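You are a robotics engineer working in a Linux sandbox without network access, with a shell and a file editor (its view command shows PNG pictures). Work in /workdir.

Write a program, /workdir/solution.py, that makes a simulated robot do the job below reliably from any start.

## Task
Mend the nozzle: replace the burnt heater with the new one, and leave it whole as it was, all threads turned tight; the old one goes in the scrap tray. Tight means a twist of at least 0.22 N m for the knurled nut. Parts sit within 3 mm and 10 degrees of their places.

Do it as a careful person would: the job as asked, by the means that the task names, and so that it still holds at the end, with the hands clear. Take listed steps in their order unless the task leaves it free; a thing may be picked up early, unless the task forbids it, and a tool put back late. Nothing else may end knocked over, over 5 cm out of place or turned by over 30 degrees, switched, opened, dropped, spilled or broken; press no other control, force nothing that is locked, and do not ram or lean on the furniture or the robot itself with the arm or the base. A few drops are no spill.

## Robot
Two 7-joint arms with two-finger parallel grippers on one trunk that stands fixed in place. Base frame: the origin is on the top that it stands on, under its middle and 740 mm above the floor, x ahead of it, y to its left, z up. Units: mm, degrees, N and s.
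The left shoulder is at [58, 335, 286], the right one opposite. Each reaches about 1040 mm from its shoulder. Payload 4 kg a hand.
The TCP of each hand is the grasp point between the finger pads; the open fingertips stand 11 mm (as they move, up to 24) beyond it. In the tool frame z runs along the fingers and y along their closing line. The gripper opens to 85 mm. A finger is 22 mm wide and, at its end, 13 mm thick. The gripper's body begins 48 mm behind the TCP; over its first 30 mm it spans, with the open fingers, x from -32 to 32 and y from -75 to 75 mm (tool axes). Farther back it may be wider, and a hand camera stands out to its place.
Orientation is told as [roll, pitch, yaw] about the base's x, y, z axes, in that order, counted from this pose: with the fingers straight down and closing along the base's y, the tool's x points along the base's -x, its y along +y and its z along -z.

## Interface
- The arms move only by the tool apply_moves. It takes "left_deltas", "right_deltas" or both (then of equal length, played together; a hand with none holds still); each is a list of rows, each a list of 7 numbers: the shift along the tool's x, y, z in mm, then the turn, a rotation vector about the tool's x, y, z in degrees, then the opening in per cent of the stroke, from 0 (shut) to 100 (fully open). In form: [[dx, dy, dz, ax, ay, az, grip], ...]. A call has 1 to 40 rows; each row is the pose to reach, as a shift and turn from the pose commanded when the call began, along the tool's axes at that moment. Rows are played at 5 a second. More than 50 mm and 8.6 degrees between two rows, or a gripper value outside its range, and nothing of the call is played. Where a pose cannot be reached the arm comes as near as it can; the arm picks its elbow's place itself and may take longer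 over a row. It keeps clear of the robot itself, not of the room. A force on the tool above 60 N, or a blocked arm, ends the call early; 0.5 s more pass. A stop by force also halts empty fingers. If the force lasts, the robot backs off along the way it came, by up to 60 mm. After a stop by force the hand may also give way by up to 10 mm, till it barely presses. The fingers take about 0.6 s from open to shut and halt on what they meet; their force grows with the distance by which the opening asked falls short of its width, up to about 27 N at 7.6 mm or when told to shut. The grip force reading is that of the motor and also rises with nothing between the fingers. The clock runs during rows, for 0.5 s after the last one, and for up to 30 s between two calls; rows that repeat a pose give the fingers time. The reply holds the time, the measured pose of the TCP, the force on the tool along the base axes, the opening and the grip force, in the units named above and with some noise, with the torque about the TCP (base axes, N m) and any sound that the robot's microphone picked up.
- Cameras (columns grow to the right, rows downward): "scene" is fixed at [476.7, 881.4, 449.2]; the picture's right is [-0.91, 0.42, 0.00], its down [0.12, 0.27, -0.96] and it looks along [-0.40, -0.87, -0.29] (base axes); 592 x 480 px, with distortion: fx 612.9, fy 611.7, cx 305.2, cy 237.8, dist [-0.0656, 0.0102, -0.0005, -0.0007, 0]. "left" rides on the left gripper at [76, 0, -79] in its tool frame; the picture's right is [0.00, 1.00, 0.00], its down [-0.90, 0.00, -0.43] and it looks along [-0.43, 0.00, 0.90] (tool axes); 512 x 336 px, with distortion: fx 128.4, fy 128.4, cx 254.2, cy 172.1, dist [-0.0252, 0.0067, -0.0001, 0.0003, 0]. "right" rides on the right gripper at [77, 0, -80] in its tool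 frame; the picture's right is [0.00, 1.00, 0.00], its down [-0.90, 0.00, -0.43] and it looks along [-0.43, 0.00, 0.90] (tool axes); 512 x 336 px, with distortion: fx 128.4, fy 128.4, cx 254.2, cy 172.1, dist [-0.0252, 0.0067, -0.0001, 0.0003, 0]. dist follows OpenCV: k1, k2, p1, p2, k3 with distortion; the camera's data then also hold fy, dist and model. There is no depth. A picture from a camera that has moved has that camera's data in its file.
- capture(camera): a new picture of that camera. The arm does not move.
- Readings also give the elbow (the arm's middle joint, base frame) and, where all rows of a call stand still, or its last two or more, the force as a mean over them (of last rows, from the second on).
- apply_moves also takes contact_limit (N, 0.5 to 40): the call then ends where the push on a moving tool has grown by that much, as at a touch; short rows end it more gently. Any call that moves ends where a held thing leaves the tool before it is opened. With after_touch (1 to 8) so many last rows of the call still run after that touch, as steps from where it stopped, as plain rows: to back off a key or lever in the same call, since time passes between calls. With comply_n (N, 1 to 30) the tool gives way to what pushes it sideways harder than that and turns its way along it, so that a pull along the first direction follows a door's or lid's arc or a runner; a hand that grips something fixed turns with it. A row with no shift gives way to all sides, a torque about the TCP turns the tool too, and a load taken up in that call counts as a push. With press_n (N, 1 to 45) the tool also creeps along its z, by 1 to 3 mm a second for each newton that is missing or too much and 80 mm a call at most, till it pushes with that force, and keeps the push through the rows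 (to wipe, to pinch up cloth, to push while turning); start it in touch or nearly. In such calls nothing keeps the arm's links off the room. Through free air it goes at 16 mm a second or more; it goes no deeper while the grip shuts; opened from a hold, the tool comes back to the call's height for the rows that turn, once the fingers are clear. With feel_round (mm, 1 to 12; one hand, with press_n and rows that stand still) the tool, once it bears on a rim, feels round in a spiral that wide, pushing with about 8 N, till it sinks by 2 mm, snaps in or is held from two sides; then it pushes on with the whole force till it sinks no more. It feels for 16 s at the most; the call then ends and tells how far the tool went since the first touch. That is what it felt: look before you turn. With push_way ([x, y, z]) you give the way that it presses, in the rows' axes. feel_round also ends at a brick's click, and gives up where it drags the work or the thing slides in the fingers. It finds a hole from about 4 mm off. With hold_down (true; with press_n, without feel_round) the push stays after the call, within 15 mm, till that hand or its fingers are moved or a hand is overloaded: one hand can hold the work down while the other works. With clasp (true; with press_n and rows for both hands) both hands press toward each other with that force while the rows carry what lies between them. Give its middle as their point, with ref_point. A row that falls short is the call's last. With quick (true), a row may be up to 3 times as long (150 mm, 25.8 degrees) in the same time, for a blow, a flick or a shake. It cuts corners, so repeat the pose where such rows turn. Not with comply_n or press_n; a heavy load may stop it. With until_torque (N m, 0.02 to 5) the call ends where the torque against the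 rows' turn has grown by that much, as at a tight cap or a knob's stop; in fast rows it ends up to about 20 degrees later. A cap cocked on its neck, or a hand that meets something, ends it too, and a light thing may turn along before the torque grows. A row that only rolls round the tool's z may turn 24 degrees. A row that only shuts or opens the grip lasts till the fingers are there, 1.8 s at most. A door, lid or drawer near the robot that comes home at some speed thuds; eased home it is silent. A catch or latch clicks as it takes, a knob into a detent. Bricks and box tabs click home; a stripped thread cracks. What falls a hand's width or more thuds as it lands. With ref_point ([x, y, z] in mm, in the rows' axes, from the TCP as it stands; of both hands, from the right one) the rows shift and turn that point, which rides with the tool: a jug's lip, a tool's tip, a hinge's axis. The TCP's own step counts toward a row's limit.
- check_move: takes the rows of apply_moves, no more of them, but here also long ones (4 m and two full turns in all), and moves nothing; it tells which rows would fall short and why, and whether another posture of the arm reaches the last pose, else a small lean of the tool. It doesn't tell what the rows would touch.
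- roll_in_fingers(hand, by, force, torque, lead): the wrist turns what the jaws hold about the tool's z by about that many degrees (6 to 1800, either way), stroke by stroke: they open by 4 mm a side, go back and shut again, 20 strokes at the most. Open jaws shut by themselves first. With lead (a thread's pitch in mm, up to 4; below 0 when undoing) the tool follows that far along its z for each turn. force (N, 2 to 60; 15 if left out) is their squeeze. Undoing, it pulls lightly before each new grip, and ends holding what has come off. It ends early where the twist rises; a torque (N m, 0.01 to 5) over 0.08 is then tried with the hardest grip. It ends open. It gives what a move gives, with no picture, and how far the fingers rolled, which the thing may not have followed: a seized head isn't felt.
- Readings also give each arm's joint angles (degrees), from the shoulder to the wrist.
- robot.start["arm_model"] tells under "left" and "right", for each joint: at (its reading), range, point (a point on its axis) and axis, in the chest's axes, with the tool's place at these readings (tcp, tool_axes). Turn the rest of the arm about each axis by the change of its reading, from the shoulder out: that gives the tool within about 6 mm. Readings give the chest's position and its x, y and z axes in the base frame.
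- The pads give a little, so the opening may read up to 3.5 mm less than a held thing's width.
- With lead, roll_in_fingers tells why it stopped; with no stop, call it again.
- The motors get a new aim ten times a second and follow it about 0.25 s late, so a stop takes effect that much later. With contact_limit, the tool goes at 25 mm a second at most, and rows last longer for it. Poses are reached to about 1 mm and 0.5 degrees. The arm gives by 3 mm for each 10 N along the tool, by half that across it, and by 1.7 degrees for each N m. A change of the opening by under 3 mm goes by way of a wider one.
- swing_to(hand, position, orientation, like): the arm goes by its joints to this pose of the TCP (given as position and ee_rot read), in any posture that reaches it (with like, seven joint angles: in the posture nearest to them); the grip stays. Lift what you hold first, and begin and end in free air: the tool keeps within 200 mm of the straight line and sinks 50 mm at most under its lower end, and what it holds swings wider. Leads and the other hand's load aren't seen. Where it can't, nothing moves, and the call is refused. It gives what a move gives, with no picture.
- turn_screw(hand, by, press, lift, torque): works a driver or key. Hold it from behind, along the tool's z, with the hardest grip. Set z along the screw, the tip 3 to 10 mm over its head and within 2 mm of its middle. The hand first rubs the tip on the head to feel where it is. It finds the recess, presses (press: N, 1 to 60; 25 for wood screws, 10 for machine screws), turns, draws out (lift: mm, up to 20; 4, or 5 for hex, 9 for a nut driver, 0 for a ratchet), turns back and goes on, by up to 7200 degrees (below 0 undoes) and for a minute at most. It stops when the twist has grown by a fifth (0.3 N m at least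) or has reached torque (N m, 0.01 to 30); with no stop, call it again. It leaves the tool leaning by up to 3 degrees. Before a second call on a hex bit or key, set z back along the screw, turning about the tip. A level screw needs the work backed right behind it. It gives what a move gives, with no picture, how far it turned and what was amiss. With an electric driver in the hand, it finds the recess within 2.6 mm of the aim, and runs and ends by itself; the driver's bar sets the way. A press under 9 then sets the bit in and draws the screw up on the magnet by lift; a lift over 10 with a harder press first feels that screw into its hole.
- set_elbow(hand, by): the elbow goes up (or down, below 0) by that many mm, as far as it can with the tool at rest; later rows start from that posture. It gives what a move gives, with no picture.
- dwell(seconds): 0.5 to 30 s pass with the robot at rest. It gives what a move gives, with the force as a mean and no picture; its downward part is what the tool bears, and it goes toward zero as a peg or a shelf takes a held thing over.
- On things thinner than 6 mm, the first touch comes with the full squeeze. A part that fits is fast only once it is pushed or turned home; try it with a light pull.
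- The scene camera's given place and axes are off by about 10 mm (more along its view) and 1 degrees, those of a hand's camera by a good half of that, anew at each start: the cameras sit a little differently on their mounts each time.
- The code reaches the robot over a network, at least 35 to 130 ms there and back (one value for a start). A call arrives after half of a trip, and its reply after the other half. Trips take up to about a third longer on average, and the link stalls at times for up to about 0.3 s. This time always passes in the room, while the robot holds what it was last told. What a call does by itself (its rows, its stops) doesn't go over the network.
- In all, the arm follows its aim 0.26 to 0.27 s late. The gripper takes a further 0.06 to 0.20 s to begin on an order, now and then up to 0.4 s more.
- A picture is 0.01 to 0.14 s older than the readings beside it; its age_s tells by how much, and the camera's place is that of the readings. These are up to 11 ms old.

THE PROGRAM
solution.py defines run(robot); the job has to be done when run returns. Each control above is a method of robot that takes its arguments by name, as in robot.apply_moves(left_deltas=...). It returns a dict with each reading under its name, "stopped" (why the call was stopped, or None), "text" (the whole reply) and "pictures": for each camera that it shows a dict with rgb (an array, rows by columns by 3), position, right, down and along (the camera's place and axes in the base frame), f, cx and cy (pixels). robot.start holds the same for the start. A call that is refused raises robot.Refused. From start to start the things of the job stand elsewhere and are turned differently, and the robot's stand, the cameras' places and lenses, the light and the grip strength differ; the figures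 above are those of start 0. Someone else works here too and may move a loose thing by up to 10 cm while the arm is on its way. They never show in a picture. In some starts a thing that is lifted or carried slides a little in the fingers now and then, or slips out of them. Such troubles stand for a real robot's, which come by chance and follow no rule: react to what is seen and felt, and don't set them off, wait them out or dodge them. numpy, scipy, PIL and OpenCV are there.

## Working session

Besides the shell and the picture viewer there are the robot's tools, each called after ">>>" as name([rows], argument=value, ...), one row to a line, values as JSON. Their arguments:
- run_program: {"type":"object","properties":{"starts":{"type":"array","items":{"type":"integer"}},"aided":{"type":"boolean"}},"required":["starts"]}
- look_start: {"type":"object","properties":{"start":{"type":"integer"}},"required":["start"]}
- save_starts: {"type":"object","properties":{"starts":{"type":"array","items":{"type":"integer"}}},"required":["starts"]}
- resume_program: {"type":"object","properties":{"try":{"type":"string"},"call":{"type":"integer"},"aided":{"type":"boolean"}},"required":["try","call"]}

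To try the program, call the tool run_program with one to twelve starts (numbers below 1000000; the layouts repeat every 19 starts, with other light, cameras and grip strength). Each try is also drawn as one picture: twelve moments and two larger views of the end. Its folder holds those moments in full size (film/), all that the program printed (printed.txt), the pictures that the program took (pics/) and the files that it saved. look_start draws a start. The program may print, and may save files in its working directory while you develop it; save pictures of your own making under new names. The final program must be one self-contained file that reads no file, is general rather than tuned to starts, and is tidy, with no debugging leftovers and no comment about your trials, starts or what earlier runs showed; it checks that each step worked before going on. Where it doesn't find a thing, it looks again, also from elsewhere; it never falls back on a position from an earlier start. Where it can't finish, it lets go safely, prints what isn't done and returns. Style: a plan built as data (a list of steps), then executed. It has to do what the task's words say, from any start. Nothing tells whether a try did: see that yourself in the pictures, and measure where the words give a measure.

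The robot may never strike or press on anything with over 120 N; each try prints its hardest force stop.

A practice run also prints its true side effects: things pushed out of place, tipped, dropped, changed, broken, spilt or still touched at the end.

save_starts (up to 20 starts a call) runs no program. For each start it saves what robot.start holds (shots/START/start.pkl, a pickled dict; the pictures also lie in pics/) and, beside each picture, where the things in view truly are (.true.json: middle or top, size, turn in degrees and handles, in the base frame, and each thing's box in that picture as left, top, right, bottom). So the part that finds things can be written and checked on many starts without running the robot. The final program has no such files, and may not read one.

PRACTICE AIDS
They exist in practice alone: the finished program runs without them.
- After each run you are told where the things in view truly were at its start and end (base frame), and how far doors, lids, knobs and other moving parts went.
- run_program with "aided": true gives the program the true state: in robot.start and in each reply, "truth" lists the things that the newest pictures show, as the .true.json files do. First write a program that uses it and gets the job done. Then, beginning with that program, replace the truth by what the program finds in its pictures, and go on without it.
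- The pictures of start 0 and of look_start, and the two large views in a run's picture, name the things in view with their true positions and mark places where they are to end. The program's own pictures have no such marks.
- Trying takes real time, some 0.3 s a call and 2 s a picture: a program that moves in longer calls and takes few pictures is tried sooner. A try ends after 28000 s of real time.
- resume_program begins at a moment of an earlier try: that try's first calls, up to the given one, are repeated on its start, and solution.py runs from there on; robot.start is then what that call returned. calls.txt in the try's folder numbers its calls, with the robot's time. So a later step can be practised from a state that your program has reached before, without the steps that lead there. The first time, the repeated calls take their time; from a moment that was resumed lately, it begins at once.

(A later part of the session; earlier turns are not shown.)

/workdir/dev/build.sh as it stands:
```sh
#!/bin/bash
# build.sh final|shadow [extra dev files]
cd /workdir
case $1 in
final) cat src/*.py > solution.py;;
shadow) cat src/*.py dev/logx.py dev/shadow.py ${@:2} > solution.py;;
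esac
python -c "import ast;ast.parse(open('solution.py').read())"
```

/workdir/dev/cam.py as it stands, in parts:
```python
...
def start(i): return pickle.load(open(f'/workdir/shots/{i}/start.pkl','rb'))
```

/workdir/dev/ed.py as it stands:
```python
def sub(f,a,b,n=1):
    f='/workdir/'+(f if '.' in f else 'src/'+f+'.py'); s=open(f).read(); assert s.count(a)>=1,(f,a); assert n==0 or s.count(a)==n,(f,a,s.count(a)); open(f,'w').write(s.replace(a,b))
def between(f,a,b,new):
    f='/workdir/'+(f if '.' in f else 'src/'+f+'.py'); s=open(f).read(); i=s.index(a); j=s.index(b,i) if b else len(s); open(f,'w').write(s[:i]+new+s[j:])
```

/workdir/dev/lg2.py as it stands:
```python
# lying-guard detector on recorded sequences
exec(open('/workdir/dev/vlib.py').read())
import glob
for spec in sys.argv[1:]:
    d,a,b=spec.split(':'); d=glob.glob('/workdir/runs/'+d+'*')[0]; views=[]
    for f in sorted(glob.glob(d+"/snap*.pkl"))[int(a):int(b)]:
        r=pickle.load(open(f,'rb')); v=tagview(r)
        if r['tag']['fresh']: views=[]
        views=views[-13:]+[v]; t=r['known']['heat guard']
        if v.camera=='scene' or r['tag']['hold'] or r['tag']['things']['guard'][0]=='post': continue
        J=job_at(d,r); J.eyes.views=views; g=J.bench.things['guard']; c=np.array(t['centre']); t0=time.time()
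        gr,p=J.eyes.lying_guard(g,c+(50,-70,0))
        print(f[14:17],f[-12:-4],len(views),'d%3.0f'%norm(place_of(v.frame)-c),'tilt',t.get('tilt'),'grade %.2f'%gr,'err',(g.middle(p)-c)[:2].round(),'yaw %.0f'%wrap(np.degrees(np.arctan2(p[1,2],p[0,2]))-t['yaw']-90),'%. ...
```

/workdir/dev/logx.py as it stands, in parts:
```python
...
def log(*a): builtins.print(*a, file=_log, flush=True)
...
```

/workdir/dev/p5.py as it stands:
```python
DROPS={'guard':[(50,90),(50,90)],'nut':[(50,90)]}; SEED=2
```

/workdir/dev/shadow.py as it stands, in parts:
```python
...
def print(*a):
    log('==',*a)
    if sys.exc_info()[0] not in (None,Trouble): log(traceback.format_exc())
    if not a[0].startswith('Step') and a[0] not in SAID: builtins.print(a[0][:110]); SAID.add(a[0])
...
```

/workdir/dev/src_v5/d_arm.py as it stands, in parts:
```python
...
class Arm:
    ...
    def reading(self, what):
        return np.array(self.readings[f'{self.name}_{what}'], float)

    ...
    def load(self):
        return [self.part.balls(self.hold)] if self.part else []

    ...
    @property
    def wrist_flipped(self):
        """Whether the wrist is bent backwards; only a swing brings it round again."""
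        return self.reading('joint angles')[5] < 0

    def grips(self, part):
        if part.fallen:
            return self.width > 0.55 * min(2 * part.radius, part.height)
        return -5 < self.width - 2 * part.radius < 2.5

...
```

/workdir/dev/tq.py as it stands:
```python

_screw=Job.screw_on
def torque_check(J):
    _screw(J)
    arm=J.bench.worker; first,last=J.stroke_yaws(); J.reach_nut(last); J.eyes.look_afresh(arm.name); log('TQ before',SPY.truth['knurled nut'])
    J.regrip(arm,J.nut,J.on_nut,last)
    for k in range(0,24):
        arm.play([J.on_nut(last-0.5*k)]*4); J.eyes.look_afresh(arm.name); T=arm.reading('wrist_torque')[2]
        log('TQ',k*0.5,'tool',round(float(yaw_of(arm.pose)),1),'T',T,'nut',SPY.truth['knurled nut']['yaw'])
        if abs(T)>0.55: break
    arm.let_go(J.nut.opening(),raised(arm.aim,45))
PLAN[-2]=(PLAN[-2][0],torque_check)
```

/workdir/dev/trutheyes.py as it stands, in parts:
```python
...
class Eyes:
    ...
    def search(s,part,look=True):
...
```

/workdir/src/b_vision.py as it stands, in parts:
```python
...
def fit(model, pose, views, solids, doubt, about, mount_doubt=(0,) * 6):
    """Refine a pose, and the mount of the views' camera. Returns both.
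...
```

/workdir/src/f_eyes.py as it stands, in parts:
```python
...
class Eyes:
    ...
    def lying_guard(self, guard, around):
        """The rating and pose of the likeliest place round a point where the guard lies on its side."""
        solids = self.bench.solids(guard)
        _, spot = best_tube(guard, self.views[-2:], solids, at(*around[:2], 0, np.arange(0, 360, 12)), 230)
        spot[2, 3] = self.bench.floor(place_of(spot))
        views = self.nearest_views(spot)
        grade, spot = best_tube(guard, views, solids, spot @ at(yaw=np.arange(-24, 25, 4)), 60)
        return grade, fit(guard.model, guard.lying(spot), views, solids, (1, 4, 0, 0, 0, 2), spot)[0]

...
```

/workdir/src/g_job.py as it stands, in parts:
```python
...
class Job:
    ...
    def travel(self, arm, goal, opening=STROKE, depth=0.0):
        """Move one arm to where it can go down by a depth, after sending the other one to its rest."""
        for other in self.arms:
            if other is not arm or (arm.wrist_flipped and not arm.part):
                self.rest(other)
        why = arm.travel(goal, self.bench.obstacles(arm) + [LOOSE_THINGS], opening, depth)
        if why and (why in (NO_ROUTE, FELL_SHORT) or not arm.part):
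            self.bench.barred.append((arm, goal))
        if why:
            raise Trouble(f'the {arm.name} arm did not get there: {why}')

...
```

```bash
cd /workdir && export OMP_NUM_THREADS=1; python - <<'EOF'
exec(open('/workdir/dev/ed.py').read())
sub('f_eyes',"return grade, fit(guard.model","return 1.2 * grade, fit(guard.model")
EOF
awk '/#34[0-9] /,/#392 /' runs/036_start205/log.txt | sed "s/{'head pan.*//" | grep -v "check (row\|^lying\|snap" | cut -c1-200 | head -40; echo ....; awk '/#430 /,0' runs/036_start205/log.txt | sed "s/{'head pan.*//" | grep -v "check (row\|^lying\|snap\|locate guard lost" | grep -v '^   #[0-9]* \(apply\|swing\)[^S]*$' | cut -c1-230 | head -70; grep -a "arm_model" -o runs/036_start205/log.txt | head -1; python - <<'EOF'
import pickle
s=pickle.load(open('/workdir/runs/029_start205/start.pkl','rb'))
print(s['arm_model']['left']['range'],s['arm_model']['right']['range'])
EOF
```

```text
   #340 apply l t1067/917 p[228.3 -195.4 275.5] r[-0.1 -29.9 -20.0] F[0.2 -0.6 -0.4] T-0.03 w65.3 q[98 26 16 87 24 56 105]  
locate guard lost bench glimpse=None [0.2, 0.23, 0.23] 6.7s
   #343 apply l t1079/934 p[-39.0 -154.6 258.5] r[0.0 0.0 -0.1] F[-0.4 0.9 1.3] T0.01 w65.3 q[106 27 8 80 -4 73 82]  
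locate guard lost bench glimpse=None [0.19, 0.17, 0.19] 7.1s
   #346 apply l t1091/951 p[263.8 -364.4 250.9] r[-0.3 15.0 119.9] F[-0.2 -0.1 -1.0] T-0.01 w65.3 q[86 54 37 38 -28 79 -4]  
locate guard lost bench glimpse=None [0.19, 0.2, 0.19] 7.2s
   #349 apply l t1104/968 p[133.3 27.8 249.7] r[-0.1 -15.2 -110.2] F[0.2 0.1 0.3] T0.02 w65.3 q[167 15 119 125 -31 59 -102]  
locate guard lost bench glimpse=None [0.18, 0.18, 0.17] 7.6s
   #352 apply l t1120/989 p[-28.0 669.2 449.4] r[0.1 0.0 -89.8] F[0.0 -0.4 -1.2] T0.01 w85.1 q[46 -6 150 75 3 100 15]  
   #353 apply l t1121/989 p[-28.0 669.2 449.4] r[-0.1 -0.1 -89.8] F[-0.26 0.43 -0.04] T-0.01 w85.1 q[46 -6 150 75 3 100 15]  
   #355 apply r t1124/992 p[97.6 -531.5 250.5] r[0.0 -15.3 80.0] F[-0.3 0.4 -0.5] T0.01 w65.2 q[-78 1 8 119 -4 75 -13]  
locate guard lost bench glimpse=None [0.2, 0.11, 0.11] 8.7s
   #358 apply r t1135/1010 p[-31.5 -671.0 449.2] r[-0.1 -0.4 89.5] F[-0.2 0.2 0.4] T0.01 w85.4 q[-88 6 20 74 -2 100 17]  
== Trouble: the left arm did not get there: there is no clear way.
locate guard lost bench glimpse=[ 217.3 -246.7   26. ] [0.31, 0.27, 0.3] 2.3s
   #389 apply l t1151/1055 p[458.4 16.7 312.6] r[0.0 11.0 65.8] F[0.6 0.4 0.3] T0.02 w65.5 q[172 -46 99 74 37 88 49]  
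   #390 apply l t1152/1056 p[448.5 -2.6 312.9] r[-0.1 11.7 60.5] F[-0.9 -0.4 -0.4] T0.03 w65.5 q[175 -51 91 73 43 92 48]  
== Trouble: the left arm did not get there: the arm fell short.
locate guard lost bench glimpse=[ 217.3 -246.7   26. ] [0.31, 0.27, 0.3] 2.4s
....
locate guard FALLEN mid=[ 191.9 -257.1   26. ] axis=[1.0, -0.02, 0.0] truth={'name': 'heat guard', 'centre': [215.0, -244.0, 25.0], 'size': [52.0, 52.0, 60.0], 'yaw': 70.0, 'tilt': 90, 'foot_top_z': [-7.0, 57.0]} bench glimpse=[ 1
next_move left bench score 5 put [159.6  62.   38.6  80.   -0. ] 3.9s
confirm True guard FALLEN mid=[ 187.  -257.6   26. ] axis=[1.0, -0.04, 0.0] truth={'name': 'heat guard', 'centre': [215.0, -244.0, 25.0], 'size': [52.0, 52.0, 60.0], 'yaw': 70.0, 'tilt': 90, 'foot_top_z': [-7.0, 57.0]} moved [-4.8
   #459 apply l t1225/1169 p[204.8 -258.1 63.9] r[0.5 0.0 -2.1] F[0.0 0.6 2.4] T-0.01 w65.6 q[78 54 3 68 -3 59 108] STOP 12: touch 
== Trouble: the fingers missed the guard.
locate guard FALLEN mid=[ 211.4 -252.6   26. ] axis=[-0.79, 0.62, 0.0] truth={'name': 'heat guard', 'centre': [215.0, -244.0, 25.0], 'size': [52.0, 52.0, 60.0], 'yaw': 70.0, 'tilt': 90, 'foot_top_z': [-7.0, 57.0]} bench glimpse=[ 
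next_move left bench score 6 put [159.6  62.   38.6  80.   -0. ] 3.8s
confirm True guard FALLEN mid=[ 211.3 -248.8   26. ] axis=[-0.77, 0.64, 0.0] truth={'name': 'heat guard', 'centre': [215.0, -244.0, 25.0], 'size': [52.0, 52.0, 60.0], 'yaw': 70.0, 'tilt': 90, 'foot_top_z': [-7.0, 57.0]} moved [-0.
check_hold guard FALLEN mid=[159.   44.5  96.3] axis=[0.17, 0.99, 0.0] truth={'name': 'heat guard', 'centre': [158.0, 38.0, 95.0], 'size': [52.0, 52.0, 60.0], 'yaw': -11.0, 'tilt': 90, 'foot_top_z': [64.0, 127.0]} change [0. 0. 0.
   #476 apply l t1264/1227 p[157.4 62.4 40.1] r[0.0 -0.1 80.2] F[0.4 0.2 0.6] T-0.01 w50.1 q[81 29 14 136 -25 16 56] STOP 19: touch 
lower guard above 0.0 6.9s
locate guard FALLEN mid=[167.6  37.6  26. ] axis=[-0.04, 1.0, 0.0] truth={'name': 'heat guard', 'centre': [153.0, 38.0, 25.0], 'size': [52.0, 52.0, 60.0], 'yaw': -11.0, 'tilt': 90, 'foot_top_z': [-7.0, 57.0]} bench glimpse=[167.6 
next_move right bench score 6 put [ 132.5   20.7   59.  -160.    -0. ] 2.3s
next_move right bench score -23 put [-22.  141.2  53.9 180.   60. ] 4.1s
calibrate right mount [0. 0. 0. 0. 0. 0.] [0.31] 0.4s
confirm True guard FALLEN mid=[167.6  37.6  26. ] axis=[-0.04, 1.0, 0.0] truth={'name': 'heat guard', 'centre': [153.0, 38.0, 25.0], 'size': [52.0, 52.0, 60.0], 'yaw': -11.0, 'tilt': 90, 'foot_top_z': [-7.0, 57.0]} moved [0. 0. 0.
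   #492 apply r t1314/1288 p[166.0 59.0 104.3] r[0.0 -29.7 -88.0] F[0.7 -0.1 0.9] T0.01 w0.2 q[55 57 -48 81 36 90 -17] STOP 8: the held thing left the tool 
== Trouble: the guard did not come up: stopped in row 8 (right hand): the held thing left the tool; the commanded pose is now the measured one.
   #508 set_e l t1356/1340 p[158.0 29.5 127.0] r[0.1 0.2 -159.8] F[-0.3 0.1 -0.4] T-0.01 w65.1 q[99 19 35 126 -17 39 -73]  
locate guard FALLEN mid=[186.8  26.5  26. ] axis=[-0.09, 1.0, 0.0] truth={'name': 'heat guard', 'centre': [168.0, 24.0, 25.0], 'size': [52.0, 52.0, 60.0], 'yaw': 5.0, 'tilt': 90, 'foot_top_z': [-7.0, 57.0]} bench glimpse=[186.8  2
next_move right bench score 7 put [ 132.5   20.7   59.  -160.    -0. ] 2.5s
next_move right bench score -14 put [  9.9 175.6  56.5 -10.   45. ] 4.4s
== Trouble: the right arm did not get there: there is no clear way.
next_move left bench score 12 put [  -4.8 -176.8   38.6  160.    -0. ] 3.9s
confirm True guard FALLEN mid=[191.4  22.9  26. ] axis=[-0.13, 0.99, 0.0] truth={'name': 'heat guard', 'centre': [168.0, 24.0, 25.0], 'size': [52.0, 52.0, 60.0], 'yaw': 5.0, 'tilt': 90, 'foot_top_z': [-7.0, 57.0]} moved [ 5.9 -3.5
   #536 apply l t1447/1470 p[190.4 40.5 64.5] r[0.3 0.1 97.8] F[-0.4 -0.6 1.8] T-0.02 w66.5 q[62 27 -4 129 4 24 13] STOP 12: touch 
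== Trouble: the fingers missed the guard.
   #553 set_e l t1504/1533 p[-129.1 66.7 226.2] r[0.0 -29.8 10.0] F[-1.3 -0.5 0.7] T-0.02 w65.0 q[-25 -28 -153 96 7 81 39]  
locate guard FALLEN mid=[190.7  24.6  26. ] axis=[-0.09, 1.0, 0.0] truth={'name': 'heat guard', 'centre': [169.0, 24.0, 25.0], 'size': [52.0, 52.0, 60.0], 'yaw': 5.0, 'tilt': 90, 'foot_top_z': [-7.0, 57.0]} bench glimpse=[190.7  2
next_move right bench score 11 put [ 139.6   40.3   38.2 -110.   -15. ] 3.7s
   #556 REFUSED swing_to it found no way there; nothing moved
calibrate right mount [0. 0. 0. 0. 0. 0.] [0.23] 0.4s
confirm True guard FALLEN mid=[190.7  24.6  26. ] axis=[-0.09, 1.0, 0.0] truth={'name': 'heat guard', 'centre': [169.0, 24.0, 25.0], 'size': [52.0, 52.0, 60.0], 'yaw': 5.0, 'tilt': 90, 'foot_top_z': [-7.0, 57.0]} moved [0. 0. 0.] 
   #564 apply r t1551/1582 p[188.9 45.0 65.6] r[-0.2 -15.0 -84.8] F[-0.5 -0.2 0.6] T0.02 w66.4 q[47 50 -45 99 40 65 -14] STOP 12: touch 
== Trouble: the fingers missed the guard.
locate guard FALLEN mid=[169.1  46.   26. ] axis=[-0.08, -1.0, 0.0] truth={'name': 'heat guard', 'centre': [169.0, 24.0, 25.0], 'size': [52.0, 52.0, 60.0], 'yaw': 4.0, 'tilt': 90, 'foot_top_z': [-7.0, 57.0]} bench glimpse=[169.1  
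next_move left bench score 9 put [132.7  21.3  54.6 160.   -0. ] 3.7s
   #576 set_e l t1589/1618 p[168.4 44.7 125.7] r[-0.1 -0.4 -4.5] F[-0.4 -0.3 0.3] T0.01 w74.8 q[45 19 -30 127 17 37 97]  
confirm True guard FALLEN mid=[168.   45.8  26. ] axis=[0.02, -1.0, 0.0] truth={'name': 'heat guard', 'centre': [169.0, 24.0, 25.0], 'size': [52.0, 52.0, 60.0], 'yaw': 4.0, 'tilt': 90, 'foot_top_z': [-7.0, 57.0]} moved [-3.9 -0.2 
   #579 apply l t1594/1623 p[167.4 44.6 64.0] r[-0.2 -0.4 1.0] F[0.7 1.1 3.3] T0.01 w75.3 q[53 28 -21 131 26 24 83] STOP 15: touch 
== Trouble: the fingers missed the guard.
== Not done: refit the heat guard; refit the clamp ring; screw the nut on tight; take the hands away.
[[-175.0, 175.0], [-126.0, 126.0], [-175.0, 175.0], [2.0, 145.0], [-175.0, 175.0], [-117.0, 117.0], [-175.0, 175.0]] [[-175.0, 175.0], [-126.0, 126.0], [-175.0, 175.0], [2.0, 145.0], [-175.0, 175.0], [-117.0, 117.0], [-175.0, 175.0]]
```

```bash
cd /workdir && python - <<'EOF'
import glob,re,numpy as np
for d in sorted(glob.glob('runs/0[23]*')):
    try: L=open(d+'/log.txt').read()
    except: continue
    Q=np.array([[int(x) for x in m.split()] for m in re.findall(r' q\[([-0-9 ]+)\]',L)[6:]])
    if len(Q)>30: print(d[5:],len(Q),'max|q1|',abs(Q[:,0]).max(),'min q2',Q[:,1].min(),'max|q3|',abs(Q[:,2]).max(),(abs(Q[:,2])>90).sum(),'|q5|',abs(Q[:,4]).max(),'minq6',Q[:,5].min(),'|q7|',abs(Q[:,6]).max(),'checks',L.count(' check ('))
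EOF
```

```text
023_start0 146 max|q1| 159 min q2 6 max|q3| 101 3 |q5| 65 minq6 23 |q7| 147 checks 0
023_start2 178 max|q1| 113 min q2 5 max|q3| 82 0 |q5| 49 minq6 28 |q7| 125 checks 0
024_start27 233 max|q1| 158 min q2 6 max|q3| 101 1 |q5| 63 minq6 16 |q7| 145 checks 8
024_start31 197 max|q1| 141 min q2 -28 max|q3| 86 0 |q5| 58 minq6 22 |q7| 142 checks 0
024_start33 122 max|q1| 110 min q2 6 max|q3| 90 0 |q5| 67 minq6 22 |q7| 176 checks 88
024_start35 175 max|q1| 157 min q2 -41 max|q3| 142 9 |q5| 66 minq6 22 |q7| 132 checks 0
026_start1 162 max|q1| 158 min q2 -46 max|q3| 162 4 |q5| 88 minq6 25 |q7| 141 checks 0
026_start27 192 max|q1| 118 min q2 5 max|q3| 85 0 |q5| 70 minq6 21 |q7| 148 checks 6
026_start33 174 max|q1| 122 min q2 6 max|q3| 108 3 |q5| 174 minq6 -112 |q7| 175 checks 73
026_start37 131 max|q1| 104 min q2 6 max|q3| 84 0 |q5| 62 minq6 8 |q7| 135 checks 0
027_start21 207 max|q1| 157 min q2 -58 max|q3| 154 7 |q5| 62 minq6 28 |q7| 138 checks 1
027_start30 177 max|q1| 124 min q2 6 max|q3| 83 0 |q5| 52 minq6 21 |q7| 136 checks 6
027_start33 247 max|q1| 107 min q2 5 max|q3| 91 1 |q5| 63 minq6 26 |q7| 140 checks 0
027_start46 210 max|q1| 158 min q2 6 max|q3| 101 2 |q5| 67 minq6 29 |q7| 150 checks 6
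029_start200 184 max|q1| 128 min q2 6 max|q3| 88 0 |q5| 65 minq6 23 |q7| 133 checks 36
029_start201 136 max|q1| 123 min q2 6 max|q3| 80 0 |q5| 54 minq6 29 |q7| 135 checks 6
029_start202 129 max|q1| 118 min q2 6 max|q3| 76 0 |q5| 53 minq6 22 |q7| 132 checks 0
029_start203 178 max|q1| 112 min q2 6 max|q3| 97 2 |q5| 62 minq6 23 |q7| 139 checks 29
029_start204 243 max|q1| 104 min q2 6 max|q3| 82 0 |q5| 58 minq6 25 |q7| 138 checks 0
029_start205 190 max|q1| 130 min q2 -68 max|q3| 159 3 |q5| 58 minq6 27 |q7| 138 checks 0
029_start206 185 max|q1| 172 min q2 6 max|q3| 87 0 |q5| 62 minq6 24 |q7| 124 checks 0
029_start207 221 max|q1| 125 min q2 6 max|q3| 82 0 |q5| 60 minq6 20 |q7| 127 checks 0
029_start208 138 max|q1| 103 min q2 6 max|q3| 78 0 |q5| 59 minq6 22 |q7| 128 checks 0
029_start209 129 max|q1| 139 min q2 6 max|q3| 86 0 |q5| 62 minq6 23 |q7| 124 checks 0
029_start210 178 max|q1| 112 min q2 6 max|q3| 82 0 |q5| 60 minq6 24 |q7| 124 checks 0
029_start211 231 max|q1| 157 min q2 -55 max|q3| 153 7 |q5| 56 minq6 27 |q7| 140 checks 1
031_start200 41 max|q1| 69 min q2 28 max|q3| 36 0 |q5| 27 minq6 46 |q7| 61 checks 0
033_start205 63 max|q1| 123 min q2 6 max|q3| 80 0 |q5| 40 minq6 44 |q7| 121 checks 0
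034_start205 32 max|q1| 100 min q2 6 max|q3| 65 0 |q5| 54 minq6 42 |q7| 125 checks 0
035_start205 32 max|q1| 103 min q2 6 max|q3| 69 0 |q5| 68 minq6 44 |q7| 122 checks 0
036_start205 166 max|q1| 175 min q2 -51 max|q3| 153 11 |q5| 67 minq6 16 |q7| 144 checks 90
```

```bash
cd /workdir && for r in 029_start211 027_start21 024_start35 029_start206; do echo == $r; python - $r <<'EOF'
import sys,re
L=open('/workdir/runs/'+sys.argv[1]+'/log.txt').read().splitlines(); show=set(); step=''
for i,l in enumerate(L):
    m=re.search(r' q\[([-0-9 ]+)\]',l)
    if m:
        q=[int(x) for x in m.group(1).split()]
        if i>12 and (abs(q[2])>100 or abs(q[0])>150): show|={i-2,i-1,i,i+1,i+2}
for i,l in enumerate(L):
    if l.startswith('== Step'): step=l
    if i in show and ' q[' in l: print(step[3:10],re.sub(r' F\[.*w[0-9.]+','',l)[:130])
EOF
done
```

```text
== 029_start211
Step 12    #151 apply r t403/720 p[-20.5 -174.7 239.4] r[-0.2 0.1 -39.9] q[26 -36 -48 131 -27 77 79]  
Step 12    #152 apply r t405/723 p[-20.2 -175.2 127.5] r[-0.1 -29.6 -39.9] q[-3 -55 -94 126 -32 74 72]  
Step 12    #153 set_e r t408/728 p[-20.5 -174.8 127.0] r[0.0 -29.7 -39.9] q[-36 -26 -153 127 0 58 23]  
Step 12    #155 apply r t409/731 p[-17.1 -173.4 128.3] r[0.2 -30.3 -40.0] q[-35 -26 -152 126 0 58 24]  
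Step 12    #156 apply r t414/738 p[-16.6 -173.5 57.2] r[0.2 -30.4 -39.9] q[-35 -38 -151 129 -8 45 31] STOP 20: touch 
Step 12    #157 apply r t417/741 p[-15.3 -173.2 127.3] r[0.1 -30.1 -40.0] q[-31 -27 -145 127 -3 58 28]  
Step 12    #160 apply r t426/751 p[303.9 -497.1 383.8] r[0.1 0.1 163.4] q[-104 32 -111 94 30 98 -23]  
Step 12    #161 apply r t430/754 p[-30.4 -669.4 451.2] r[0.1 0.0 89.9] q[-157 34 -104 72 36 112 -24]  
Step 12    #162 set_e r t432/756 p[-30.3 -669.4 451.2] r[0.1 0.0 89.9] q[-153 13 -64 73 12 101 2]  
Step 12    #164 apply l t441/764 p[472.6 97.7 339.6] r[0.0 -0.8 147.1] q[54 26 41 72 -16 88 18]  
Step 12    #165 apply l t447/770 p[-8.4 -180.3 129.7] r[0.0 -0.1 70.1] q[105 38 12 87 -9 56 20]  
== 027_start21
Step 12    #139 apply r t348/418 p[-16.5 -187.2 237.2] r[-0.1 -0.2 -39.8] q[25 -38 -45 132 -26 78 82]  
Step 12    #140 apply r t350/421 p[-15.9 -185.5 125.9] r[-0.1 -29.9 -39.7] q[-2 -58 -91 128 -33 75 76]  
Step 12    #141 set_e r t353/425 p[-15.7 -185.4 126.1] r[-0.2 -29.9 -39.7] q[-36 -25 -154 129 1 57 22]  
Step 12    #143 apply r t354/428 p[-15.8 -185.4 126.0] r[-0.1 -30.0 -39.7] q[-36 -25 -154 129 0 57 22]  
Step 12    #144 apply r t359/434 p[-14.9 -185.9 58.1] r[-0.1 -29.9 -39.7] q[-35 -37 -151 132 -8 44 30] STOP 19: touch 
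Step 12    #145 apply r t361/436 p[-16.8 -187.3 129.8] r[-0.1 -29.8 -39.7] q[-29 -26 -146 128 -3 58 26]  
Step 12    #148 apply r t370/444 p[309.6 -468.3 377.3] r[-0.3 0.0 168.2] q[-99 34 -114 96 30 98 -26]  
Step 12    #149 apply r t374/448 p[-31.2 -670.2 452.2] r[-0.3 0.0 90.2] q[-157 33 -102 72 34 112 -23]  
Step 12    #150 set_e r t377/450 p[-31.4 -670.2 452.2] r[-0.2 -0.1 90.2] q[-150 12 -58 72 10 101 5]  
== 024_start35
Step 4:    #63 apply r t236/346 p[-11.7 -136.1 319.6] r[0.0 0.2 20.0] q[8 26 -129 115 20 83 57]  
Step 4:    #97 apply r t442/659 p[-202.7 -88.9 307.8] r[0.0 15.0 -120.1] q[27 -41 -75 100 -30 81 -40]  
Step 4:    #98 set_e r t446/662 p[-202.3 -88.6 307.8] r[0.0 15.0 -120.2] q[0 -9 -142 100 10 71 -85]  
Step 15    #291 apply r t976/1444 p[27.7 100.0 189.1] r[0.0 0.1 -10.6] q[51 62 -95 98 61 90 19]  
Step 16    #293 apply r t985/1454 p[236.1 -653.5 394.7] r[-0.2 0.4 145.9] q[-114 38 -102 81 38 104 -15]  
Step 16    #294 apply r t988/1457 p[-28.4 -668.4 450.8] r[-0.2 -0.1 90.1] q[-157 32 -102 73 34 111 -23]  
Step 16    #295 set_e r t991/1459 p[-28.1 -668.7 450.6] r[-0.1 -0.1 90.1] q[-146 10 -52 73 8 101 6]  
== 029_start206
Step 13    #140 apply r t382/626 p[-165.1 -95.5 125.0] r[-0.1 15.1 -130.0] q[172 22 31 126 7 36 -98]  
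```

```bash
cd /workdir && export OMP_NUM_THREADS=1; python - <<'EOF'
exec(open('/workdir/dev/ed.py').read())
between('d_arm','    def wrist_flipped(','    def grips(','''    def wound_up(self):
        """Whether the wrist is bent backwards or the upper arm rolled over; a swing brings them round again."""
        joints = self.reading('joint angles')
        return joints[5] < 0 or abs(joints[2]) > 110

''')
sub('g_job','wrist_flipped','wound_up',0)
EOF
grep -n "wrist_flipped" -r src dev/*.py | grep -v src_
bash dev/build.sh shadow dev/res.py dev/p5.py dev/chaos.py dev/tq.py
```

```text
dev/fallback_v1.py:584:    def wrist_flipped(self):
dev/fallback_v1.py:1167:            if other is not arm or (arm.wrist_flipped and not arm.part):
dev/fallback_v1.py:1181:            return norm(place_of(arm.aim - goal)) < 10 and not arm.wrist_flipped
dev/fallback_v1.py:1184:            arm.travel(halfway if arm.wrist_flipped else goal, solids, STROKE)
```

>>> resume_program(try="029_start205", call=146, aided=true)

```text
start 205: the program ran to its end; ended at 1398 s after 326 calls; force stops 0; side effects: none; picture: runs/037_start205/film.png
truly, at the start (base frame, mm): heater middle [32.0, -197.0, 25.0], turned -70.0 degrees; heat guard middle [120.0, -100.0, 80.0], turned -90.0 degrees; clamp ring middle [120.0, -100.0, 115.0], turned -90.0 degrees; knurled nut middle [120.0, -100.0, 126.0], turned -90.0 degrees; burnt heater middle [108.0, -100.0, 75.0], turned -90.0 degrees; scrap tray top [100.0, 180.0, 4.0], turned -93.0 degrees; leaflet middle [343.0, -181.0, 133.0], turned -72.0 degrees
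truly, at the end (base frame, mm): heater middle [108.0, -100.0, 75.0], turned -88.0 degrees; heat guard middle [120.0, -99.0, 80.0], turned -96.0 degrees; clamp ring middle [120.0, -101.0, 115.0], turned -89.0 degrees; knurled nut middle [62.0, -274.0, 18.0], turned -109.0 degrees; burnt heater middle [89.0, 182.0, 29.0], turned -92.0 degrees
Trouble: the guard did not come up: stopped in row 12 (left hand): the held thing left the tool; the commanded
Trouble: chaos drop of the guard.
Trouble: the left arm did not get there: there is no clear way.
Trouble: the right arm did not get there: there is no clear way.
Trouble: the guard did not come up: stopped in row 7 (left hand): the held thing left the tool; the commanded 
Trouble: the nut has shifted.
Trouble: chaos drop of the nut.
Trouble: no arm has room to stand the nut up.
Trouble: the left arm did not get there: the arm fell short.
Not done: screw the nut on tight; take the hands away.
```

```bash
cd /workdir; cat > dev/lg.sh <<'EOF'
#!/bin/bash
# lg.sh run [width]: the log without plain moves
grep -vE '^   #[0-9]+ (apply|swing|set_e)[^S]*$|^   #[0-9]+ snap' /workdir/runs/$1*/log.txt | sed -E "s/'name': '[a-z ]*', //; s/'size': [^]]*\], //; s/, 'foot_top_z[^}]*//; s/  +/ /g; s/\{'head pan[^}]*\}//; s/'(centre|yaw|tilt)': //g; s/\.0([],}])/\1/g; s/ F\[[^]]*\]//; s/^ #[0-9]+ check \(row [0-9]+: ([^;(]*).*/ check \1/; s/ [0-9.]+s$//" | uniq -c | sed -E 's/^ +1 //' | cut -c1-${2:-210}
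EOF
bash dev/lg.sh 037 190 | grep -v "== Step\|^lying" 
```

```text
locate guard lost hand glimpse=[120.1 -99.2 83.9] [0.19, 0.2, 0.24, 0.63]
locate guard at [120.1 -99.2 50. ] err [1.1 1.8 0. ] yaw -1.4 tilt 0.0/0 post glimpse=[120.1 -99.2 79.4] [0.3, 0.2, 0.35, 0.57]
next_move left post score 25 put [120.1 -99.2 109. 110.2 0. ]
 #157 apply l t376/49 p[122.0 -99.7 221.6] r[0.3 0.1 109.6] T0.00 w0.0 q[92 22 14 96 -6 62 -5] STOP 12: the held thing left the tool 
== Trouble: the guard did not come up: stopped in row 12 (left hand): the held thing left the tool; the commanded pose is now the measured one.
locate guard lost hand glimpse=None [0.18, 0.15, 0.18, 0.39]
locate guard lost hand glimpse=[120.1 -99.2 79.4] [0.19, 0.19, 0.19, 0.42]
locate guard at [120.1 -99.2 51.5] err [0.1 1.8 1.5] yaw 0.2 tilt 0.0/0 post glimpse=[120.1 -99.2 80.9] [0.18, 0.21, 0.18, 0.49]
next_move left post score 25 put [120.1 -99.2 109. 110.6 0. ]
CHAOS drop guard [ 176.5 -368. 153.3 19. 50. ]
== Trouble: chaos drop of the guard.
locate guard lost hand glimpse=None [0.21, 0.24, 0.13]
locate guard lost hand glimpse=[ 257.6 -356.1 26. ] [0.28, 0.21, 0.18]
locate guard FALLEN mid=[ 261.3 -361.9 26. ] axis=[-0.86, -0.51, 0] truth={[261, -362, 25], -58, 90} bench glimpse=[ 261.3 -361.9 26. ] [0.19, 0.26, 0.18]
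next_move left bench score 6 put [ 202.1 -238.7 38.2 -20. 15. ]
confirm True guard FALLEN mid=[ 260.3 -362.6 26. ] axis=[-0.85, -0.53, 0] truth={[261, -362, 25], -58, 90} moved [-1.4 -0. 0. ] [0.33]
check_hold guard FALLEN mid=[ 215.6 -244.5 95.2] axis=[-0.94, 0.34, 0] truth={[216, -245, 95], -109, 90} change [-0. 0. 0. -0. -0. -0.] [0.44, 0.43]
 #199 apply l t514/249 p[202.0 -239.6 39.7] r[-0.2 14.9 -20] T-0.02 w50.5 q[69 60 -3 61 -10 69 134] STOP 21: touch 
lower guard above 0.1
locate guard lost bench glimpse=[ 215.4 -243.9 26. ] [0.32, 0.3, 0.31]
locate guard FALLEN mid=[ 216.8 -244. 26. ] axis=[-0.93, 0.36, 0] truth={[216, -245, 25], -110, 90} bench glimpse=[ 216.8 -244. 26. ] [0.23, 0.25, 0.24]
next_move left bench score -1 put [ 209.7 -241.4 57.7 -20. -30. ]
next_move left bench score 11 put [ 103.3 -238.7 56.5 -150. -45. ]
confirm True guard FALLEN mid=[ 219.7 -243. 26. ] axis=[-0.9, 0.44, 0] truth={[216, -245, 25], -110, 90} moved [ 1.8 -1.4 0. ] [0.29]
check_hold guard at [ 94.3 -243.6 69.4] err [0.3 0.4 1.4] yaw 75.9 tilt 0.2/0 change [ 0. 0. 0. -0. -0. 0.] [0.47, 0.41]
 #216 apply l t563/316 p[102.4 -238.8 56.7] r[0.2 -45.2 -150.1] T-0.01 w50.6 q[39 63 -42 91 -16 33 -78] STOP 19: touch 
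lower guard above 0.7
locate guard lost bench glimpse=[ 96.4 -243.4 29.4] [0.5, 0.23, 0.22]
locate guard at [ 95.6 -243.5 0. ] err [1.6 0.5 0. ] yaw 76.0 tilt 0.0/0 bench glimpse=[ 95.6 -243.5 29.4] [0.51, 0.25, 0.26]
next_move left bench score -1 put [ 209.7 -241.4 57.7 -20. -30. ]
confirm True guard at [ 95.7 -243.4 0. ] err [1.7 0.6 0. ] yaw 76.0 tilt 0.0/0 moved [0.1 0.2 0. ] [0.5]
CHAOS drop guard [ 57.6 -192.3 140.6 33.7 50. ]
== Trouble: chaos drop of the guard.
locate guard lost hand glimpse=None [0.18, 0.2, 0.19]
locate guard lost hand glimpse=[ 166.6 -177.4 26. ] [0.16, 0.26, 0.24]
locate guard FALLEN mid=[ 166.4 -181.6 26. ] axis=[-1, -0, 0] truth={[166, -182, 25], -90, 90} bench glimpse=[ 166.4 -181.6 26. ] [0.18, 0.26, 0.15]
next_move left bench score 12 put [ 11.3 -182.5 54.6 50. -0. ]
confirm True guard FALLEN mid=[ 166. -182.6 26. ] axis=[-1, -0.01, 0] truth={[166, -182, 25], -90, 90} moved [-0.4 -1. 0. ] [0.45]
      6  check the arm would meet the other arm
== Trouble: the left arm did not get there: there is no clear way.
move_from_hand left bench score 125 put [ 37.1 -162. 53.8 60. -0. ]
check_hold guard FALLEN mid=[ 12.6 -148.1 95.5] axis=[-0.87, 0.5, -0] truth={[38, -163, 95], -121, 90} change [ 0. 0. -0. -0. 0. 0.] [0.1, 0.11]
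 #263 apply l t696/457 p[35.1 -163.6 55.2] r[-0.3 0.3 59.6] T-0.08 w59.9 q[102 42 15 96 -15 43 40] STOP 20: touch 
lower guard above 1.4
locate guard lost bench glimpse=[ 39.4 -159.1 26. ] [0.29, 0.27, 0.28]
locate guard lost bench glimpse=[ 35.4 -162.9 26. ] [0.24, 0.24, 0.23]
locate guard FALLEN mid=[ 39.1 -157.9 26. ] axis=[-0.87, 0.49, 0] truth={[35, -165, 25], -121, 90} bench glimpse=[ 39.1 -157.9 26. ] [0.22, 0.25, 0.22]
next_move right bench score 7 put [ 132.5 20.7 59. -160. -0. ]
next_move right bench score -24 put [ -22. 141.2 53.9 -180. 60. ]
calibrate right mount [0. 0. 0. 0. 0. 0.] [0.39]
confirm True guard FALLEN mid=[ 39.1 -157.9 26. ] axis=[-0.87, 0.49, 0] truth={[35, -165, 25], -121, 90} moved [0. 0. 0.] []
== Trouble: the right arm did not get there: there is no clear way.
move_from_hand right bench score 23 put [ 141.1 44.3 36.2 -110. -30. ]
check_hold guard FALLEN mid=[133.6 21.4 95.3] axis=[0.34, 0.94, 0] truth={[130, 13, 96], 154, 91} change [ 0. 0. 0. -0. -0. 0.] [0.37, 0.38]
 #292 apply r t811/604 p[140.9 45.2 35.8] r[0.0 -30.0 -109.9] T-0.01 w50.4 q[67 54 -15 87 8 71 -13] STOP 19: touch 
lower guard above -0.4
locate guard lost bench glimpse=[127.3 15.1 26. ] [0.31, 0.33, 0.29]
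locate guard FALLEN mid=[127.4 15.1 26. ] axis=[0.4, 0.92, 0] truth={[129, 14, 25], 159, 90} bench glimpse=[127.4 15.1 26. ] [0.26, 0.27, 0.25]
next_move left bench score 6 put [ 11.3 -146.9 54.6 90. -0. ]
confirm True guard FALLEN mid=[129. 14.4 26. ] axis=[0.35, 0.94, 0] truth={[129, 14, 25], 159, 90} moved [ 3.2 -1.2 0. ] [0.43]
 #308 apply l t865/671 p[129.2 17.1 122.7] r[0.0 0.1 -20.5] T0.03 w0.0 q[37 29 -54 124 34 44 87] STOP 7: the held thing left the tool 
== Trouble: the guard did not come up: stopped in row 7 (left hand): the held thing left the tool; the commanded pose is now the measured one.
locate guard lost hand glimpse=[132.6 29.4 26. ] [0.27, 0.34, 0.22]
locate guard FALLEN mid=[132.6 29.1 26. ] axis=[0.28, 0.96, 0] truth={[132, 29, 25], 163, 90} bench glimpse=[132.6 29.1 26. ] [0.27, 0.28, 0.24]
next_move left bench score 9 put [ 199. -237.6 38.6 160. -0. ]
confirm True guard FALLEN mid=[131.2 27.6 26. ] axis=[0.32, 0.95, 0] truth={[132, 29, 25], 163, 90} moved [-2.4 -1.2 0. ] [0.3]
check_hold guard FALLEN mid=[ 217.5 -243.6 94.1] axis=[-0.94, 0.34, 0.09] truth={[216, -243, 94], -95, 86} change [ 5.8 0. -1.2 -0. -5.4 -0. ] [0.27, 0.4]
 #325 apply l t910/737 p[198.5 -238.3 39.9] r[0.3 5.5 160.1] T0.01 w50.2 q[75 51 -7 79 14 48 -68] STOP 21: touch 
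lower guard above 0.2
locate guard lost bench glimpse=[ 217.5 -237. 26. ] [0.24, 0.22, 0.21]
locate guard FALLEN mid=[ 214. -243.7 26. ] axis=[-0.96, 0.29, 0] truth={[213, -244, 25], -110, 90} bench glimpse=[ 214. -243.7 26. ] [0.26, 0.23, 0.24]
next_move left bench score -1 put [ 209.7 -241.4 57.7 -20. -30. ]
next_move left bench score 15 put [ 103.3 -238.7 56.5 30. 45. ]
confirm True guard FALLEN mid=[ 210.1 -243.7 26. ] axis=[-0.96, 0.26, 0] truth={[213, -244, 25], -110, 90} moved [-3.7 0.9 0. ] [0.35]
check_hold guard at [ 93.7 -244.5 67.8] err [-1.3 -0.5 1.8] yaw -75.0 tilt 1.0/1 change [ 2.4 -0. -3.6 -0. -0.9 0. ] [0.63, 0.78]
 #343 apply l t957/808 p[105.0 -238.7 61.8] r[-0.3 44.2 29.8] T-0.02 w50.7 q[52 55 -19 92 -45 42 124] STOP 19: touch 
lower guard above 1.4
locate guard lost bench glimpse=[ 96.5 -243.4 29.4] [0.8, 0.24, 0.25]
locate guard at [ 97.3 -243.3 0. ] err [0.3 0.7 0. ] yaw -75.0 tilt 0.0/0 bench glimpse=[ 97.3 -243.3 29.4] [0.62, 0.2, 0.23]
next_move left bench score -1 put [ 209.7 -241.4 57.7 -20. -30. ]
confirm True guard at [ 98.4 -243.5 0. ] err [1.4 0.5 0. ] yaw -75.0 tilt 0.0/0 moved [ 1.1 -0.2 0. ] [0.5]
 #355 apply l t991/856 p[103.1 -239.7 127.6] r[0.4 -29.9 -140.1] T-0.01 w0.0 q[92 43 35 95 -65 59 -66] STOP 7: the held thing left the tool 
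== Trouble: the guard did not come up: stopped in row 7 (left hand): the held thing left the tool; the commanded pose is now the measured one.
locate guard lost hand glimpse=[ 92.8 -253.9 29.4] [0.51, 0.22, 0.23]
locate guard at [ 92.6 -253.1 0. ] err [0.6 0.9 0. ] yaw -101.9 tilt 0.0/0 bench glimpse=[ 92.6 -253.1 29.4] [0.5, 0.24, 0.21]
next_move left bench score -3 put [ 138. 23.9 57.7 -150. -30. ]
confirm True guard at [ 93.6 -253.7 0. ] err [1.6 0.3 0. ] yaw -101.9 tilt 0.0/0 moved [ 1. -0.6 0. ] [0.49]
check_hold guard at [132.4 21.9 69.4] err [2.4 0.9 0.4] yaw -104.6 tilt 0.2/1 change [ 0. 0. -0. 0. 0. 0.] [0.58, 0.58]
 #374 apply l t1048/934 p[137.6 23.2 57.4] r[0.2 -30.2 -149.8] T-0.03 w51.6 q[75 40 39 133 -70 57 -8] STOP 19: touch 
lower guard above 0.2
confirm True guard at [131.7 19.6 -0. ] err [ 0.7 0.6 -0. ] yaw -104.9 tilt 0.0/0 moved [-0.8 -1.1 0. ] [0.7]
next_move left post score 24 put [120.1 -99.2 109. 179.7 0. ]
confirm True guard at [131.6 19.2 -0. ] err [ 0.6 0.2 -0. ] yaw -104.9 tilt 0.0/0 moved [-0.1 -0.4 0. ] [0.68]
check_hold guard at [119.6 -99. 164.7] err [ 0.6 -0. -0.3] yaw -105.1 tilt 0.3/0 change [ 0. 0. 0. 0. 0. -0.] [0.4, 0.41]
 #388 apply l t1070/969 p[120.2 -99.0 128.3] r[0.2 0.2 179.8] T0.00 w50.7 q[114 35 48 106 -32 53 -51] STOP 22: touch 
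lower guard above 17.6
turn_to_stop 100 False above 18.7
turn_to_stop 100 False above 16.6
 #394 apply l t1111/1049 p[120.1 -99.7 107.9] r[-0.3 0.1 93.1] T-0.12 w50.2 q[42 55 -72 104 58 68 -47] STOP 36: the torque grew by the amount asked 
turn_to_stop 100 True above -1.1
turn_to_stop -24 False above -1.3
feel_for_slot ok
next_move left post score 25 put [120.1 -99.2 132.4 150. -0. ]
confirm True ring at [ 204.7 -313.3 0. ] err [ 0.7 -0.3 -0.5] yaw -1.2 tilt 0.0/0 moved [0.8 2.2 0. ] [0.55]
check_hold ring at [117.4 -98.4 162.9] err [ 0.4 -0.4 -0.6] yaw -0.9 tilt 0.2/0 change [-0. -0. 0. 0. -0. 0.] [0.58, 0.59]
 #408 apply l t1141/1093 p[119.7 -100.6 132.7] r[-0.1 0.4 149.8] T-0.01 w51.9 q[44 45 -62 102 46 62 -94] STOP 17: touch 
lower ring above 0.1
next_move left post score 25 put [120.1 -99.2 149.8 110. -0. ]
confirm True nut at [ 158.2 -227.6 0. ] err [ 0.2 -0.6 -0.5] yaw -2.0 tilt 0.0/0 moved [ 0.8 -9.1 0. ] [0.49]
== Trouble: the nut has shifted.
next_move left post score 25 put [ 120.1 -99.2 149.8 -130. -0. ]
confirm True nut at [ 158.6 -226.7 0. ] err [ 0.6 0.3 -0.5] yaw -2.0 tilt 0.0/0 moved [0.4 0.9 0. ] [0.59]
CHAOS drop nut [ 142.4 -247.4 133.7 35.9 50. ]
== Trouble: chaos drop of the nut.
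locate nut lost hand glimpse=[ 63.3 -270.6 18.5] [0.36, 0.36, 0.33]
locate nut lost hand glimpse=[ 63.5 -269.5 18.5] [0.35, 0.36, 0.34]
locate nut FALLEN mid=[ 63.8 -269.2 18.5] axis=[-0.85, 0.53, 0] truth={[62, -274, 18], -109, 88} bench glimpse=[ 63.8 -269.2 18.5] [0.34, 0.35, 0.26]
      2 == Trouble: no arm has room to stand the nut up.
locate nut lost bench glimpse=[ 139.2 -148.7 30.5] [0.37, 0.37, 0.38]
locate nut lost bench glimpse=[ 62.4 -276. 18.5] [0.38, 0.37, 0.37]
locate nut FALLEN mid=[ 61.6 -276. 18.5] axis=[0.97, -0.26, 0] truth={[62, -274, 18], -109, 89} bench glimpse=[ 61.6 -276. 18.5] [0.38, 0.38, 0.35]
      4 == Trouble: no arm has room to stand the nut up.
locate nut lost bench glimpse=[ 64.2 -285.1 18.5] [0.35, 0.34, 0.38]
== Trouble: the left arm did not get there: the arm fell short.
locate nut lost bench glimpse=[ 64.2 -285.1 18.5] [0.35, 0.34, 0.38]
locate nut lost bench glimpse=[ 62.4 -275.9 18.5] [0.35, 0.36, 0.23]
locate nut FALLEN mid=[ 61.8 -276.4 18.5] axis=[0.97, -0.26, 0] truth={[62, -274, 18], -109, 90} bench glimpse=[ 61.8 -276.4 18.5] [0.38, 0.39, 0.34]
      3 == Trouble: no arm has room to stand the nut up.
locate nut lost bench glimpse=[ 62.8 -278. 18.5] [0.39, 0.35, 0.38]
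locate nut lost bench glimpse=[ 61.7 -276. 18.5] [0.37, 0.35, 0.38]
locate nut FALLEN mid=[ 62. -276.3 18.5] axis=[-0.95, 0.31, 0] truth={[62, -274, 18], -109, 90} bench glimpse=[ 62. -276.3 18.5] [0.4, 0.4, 0.38]
      4 == Trouble: no arm has room to stand the nut up.
== Not done: screw the nut on tight; take the hands away.
```

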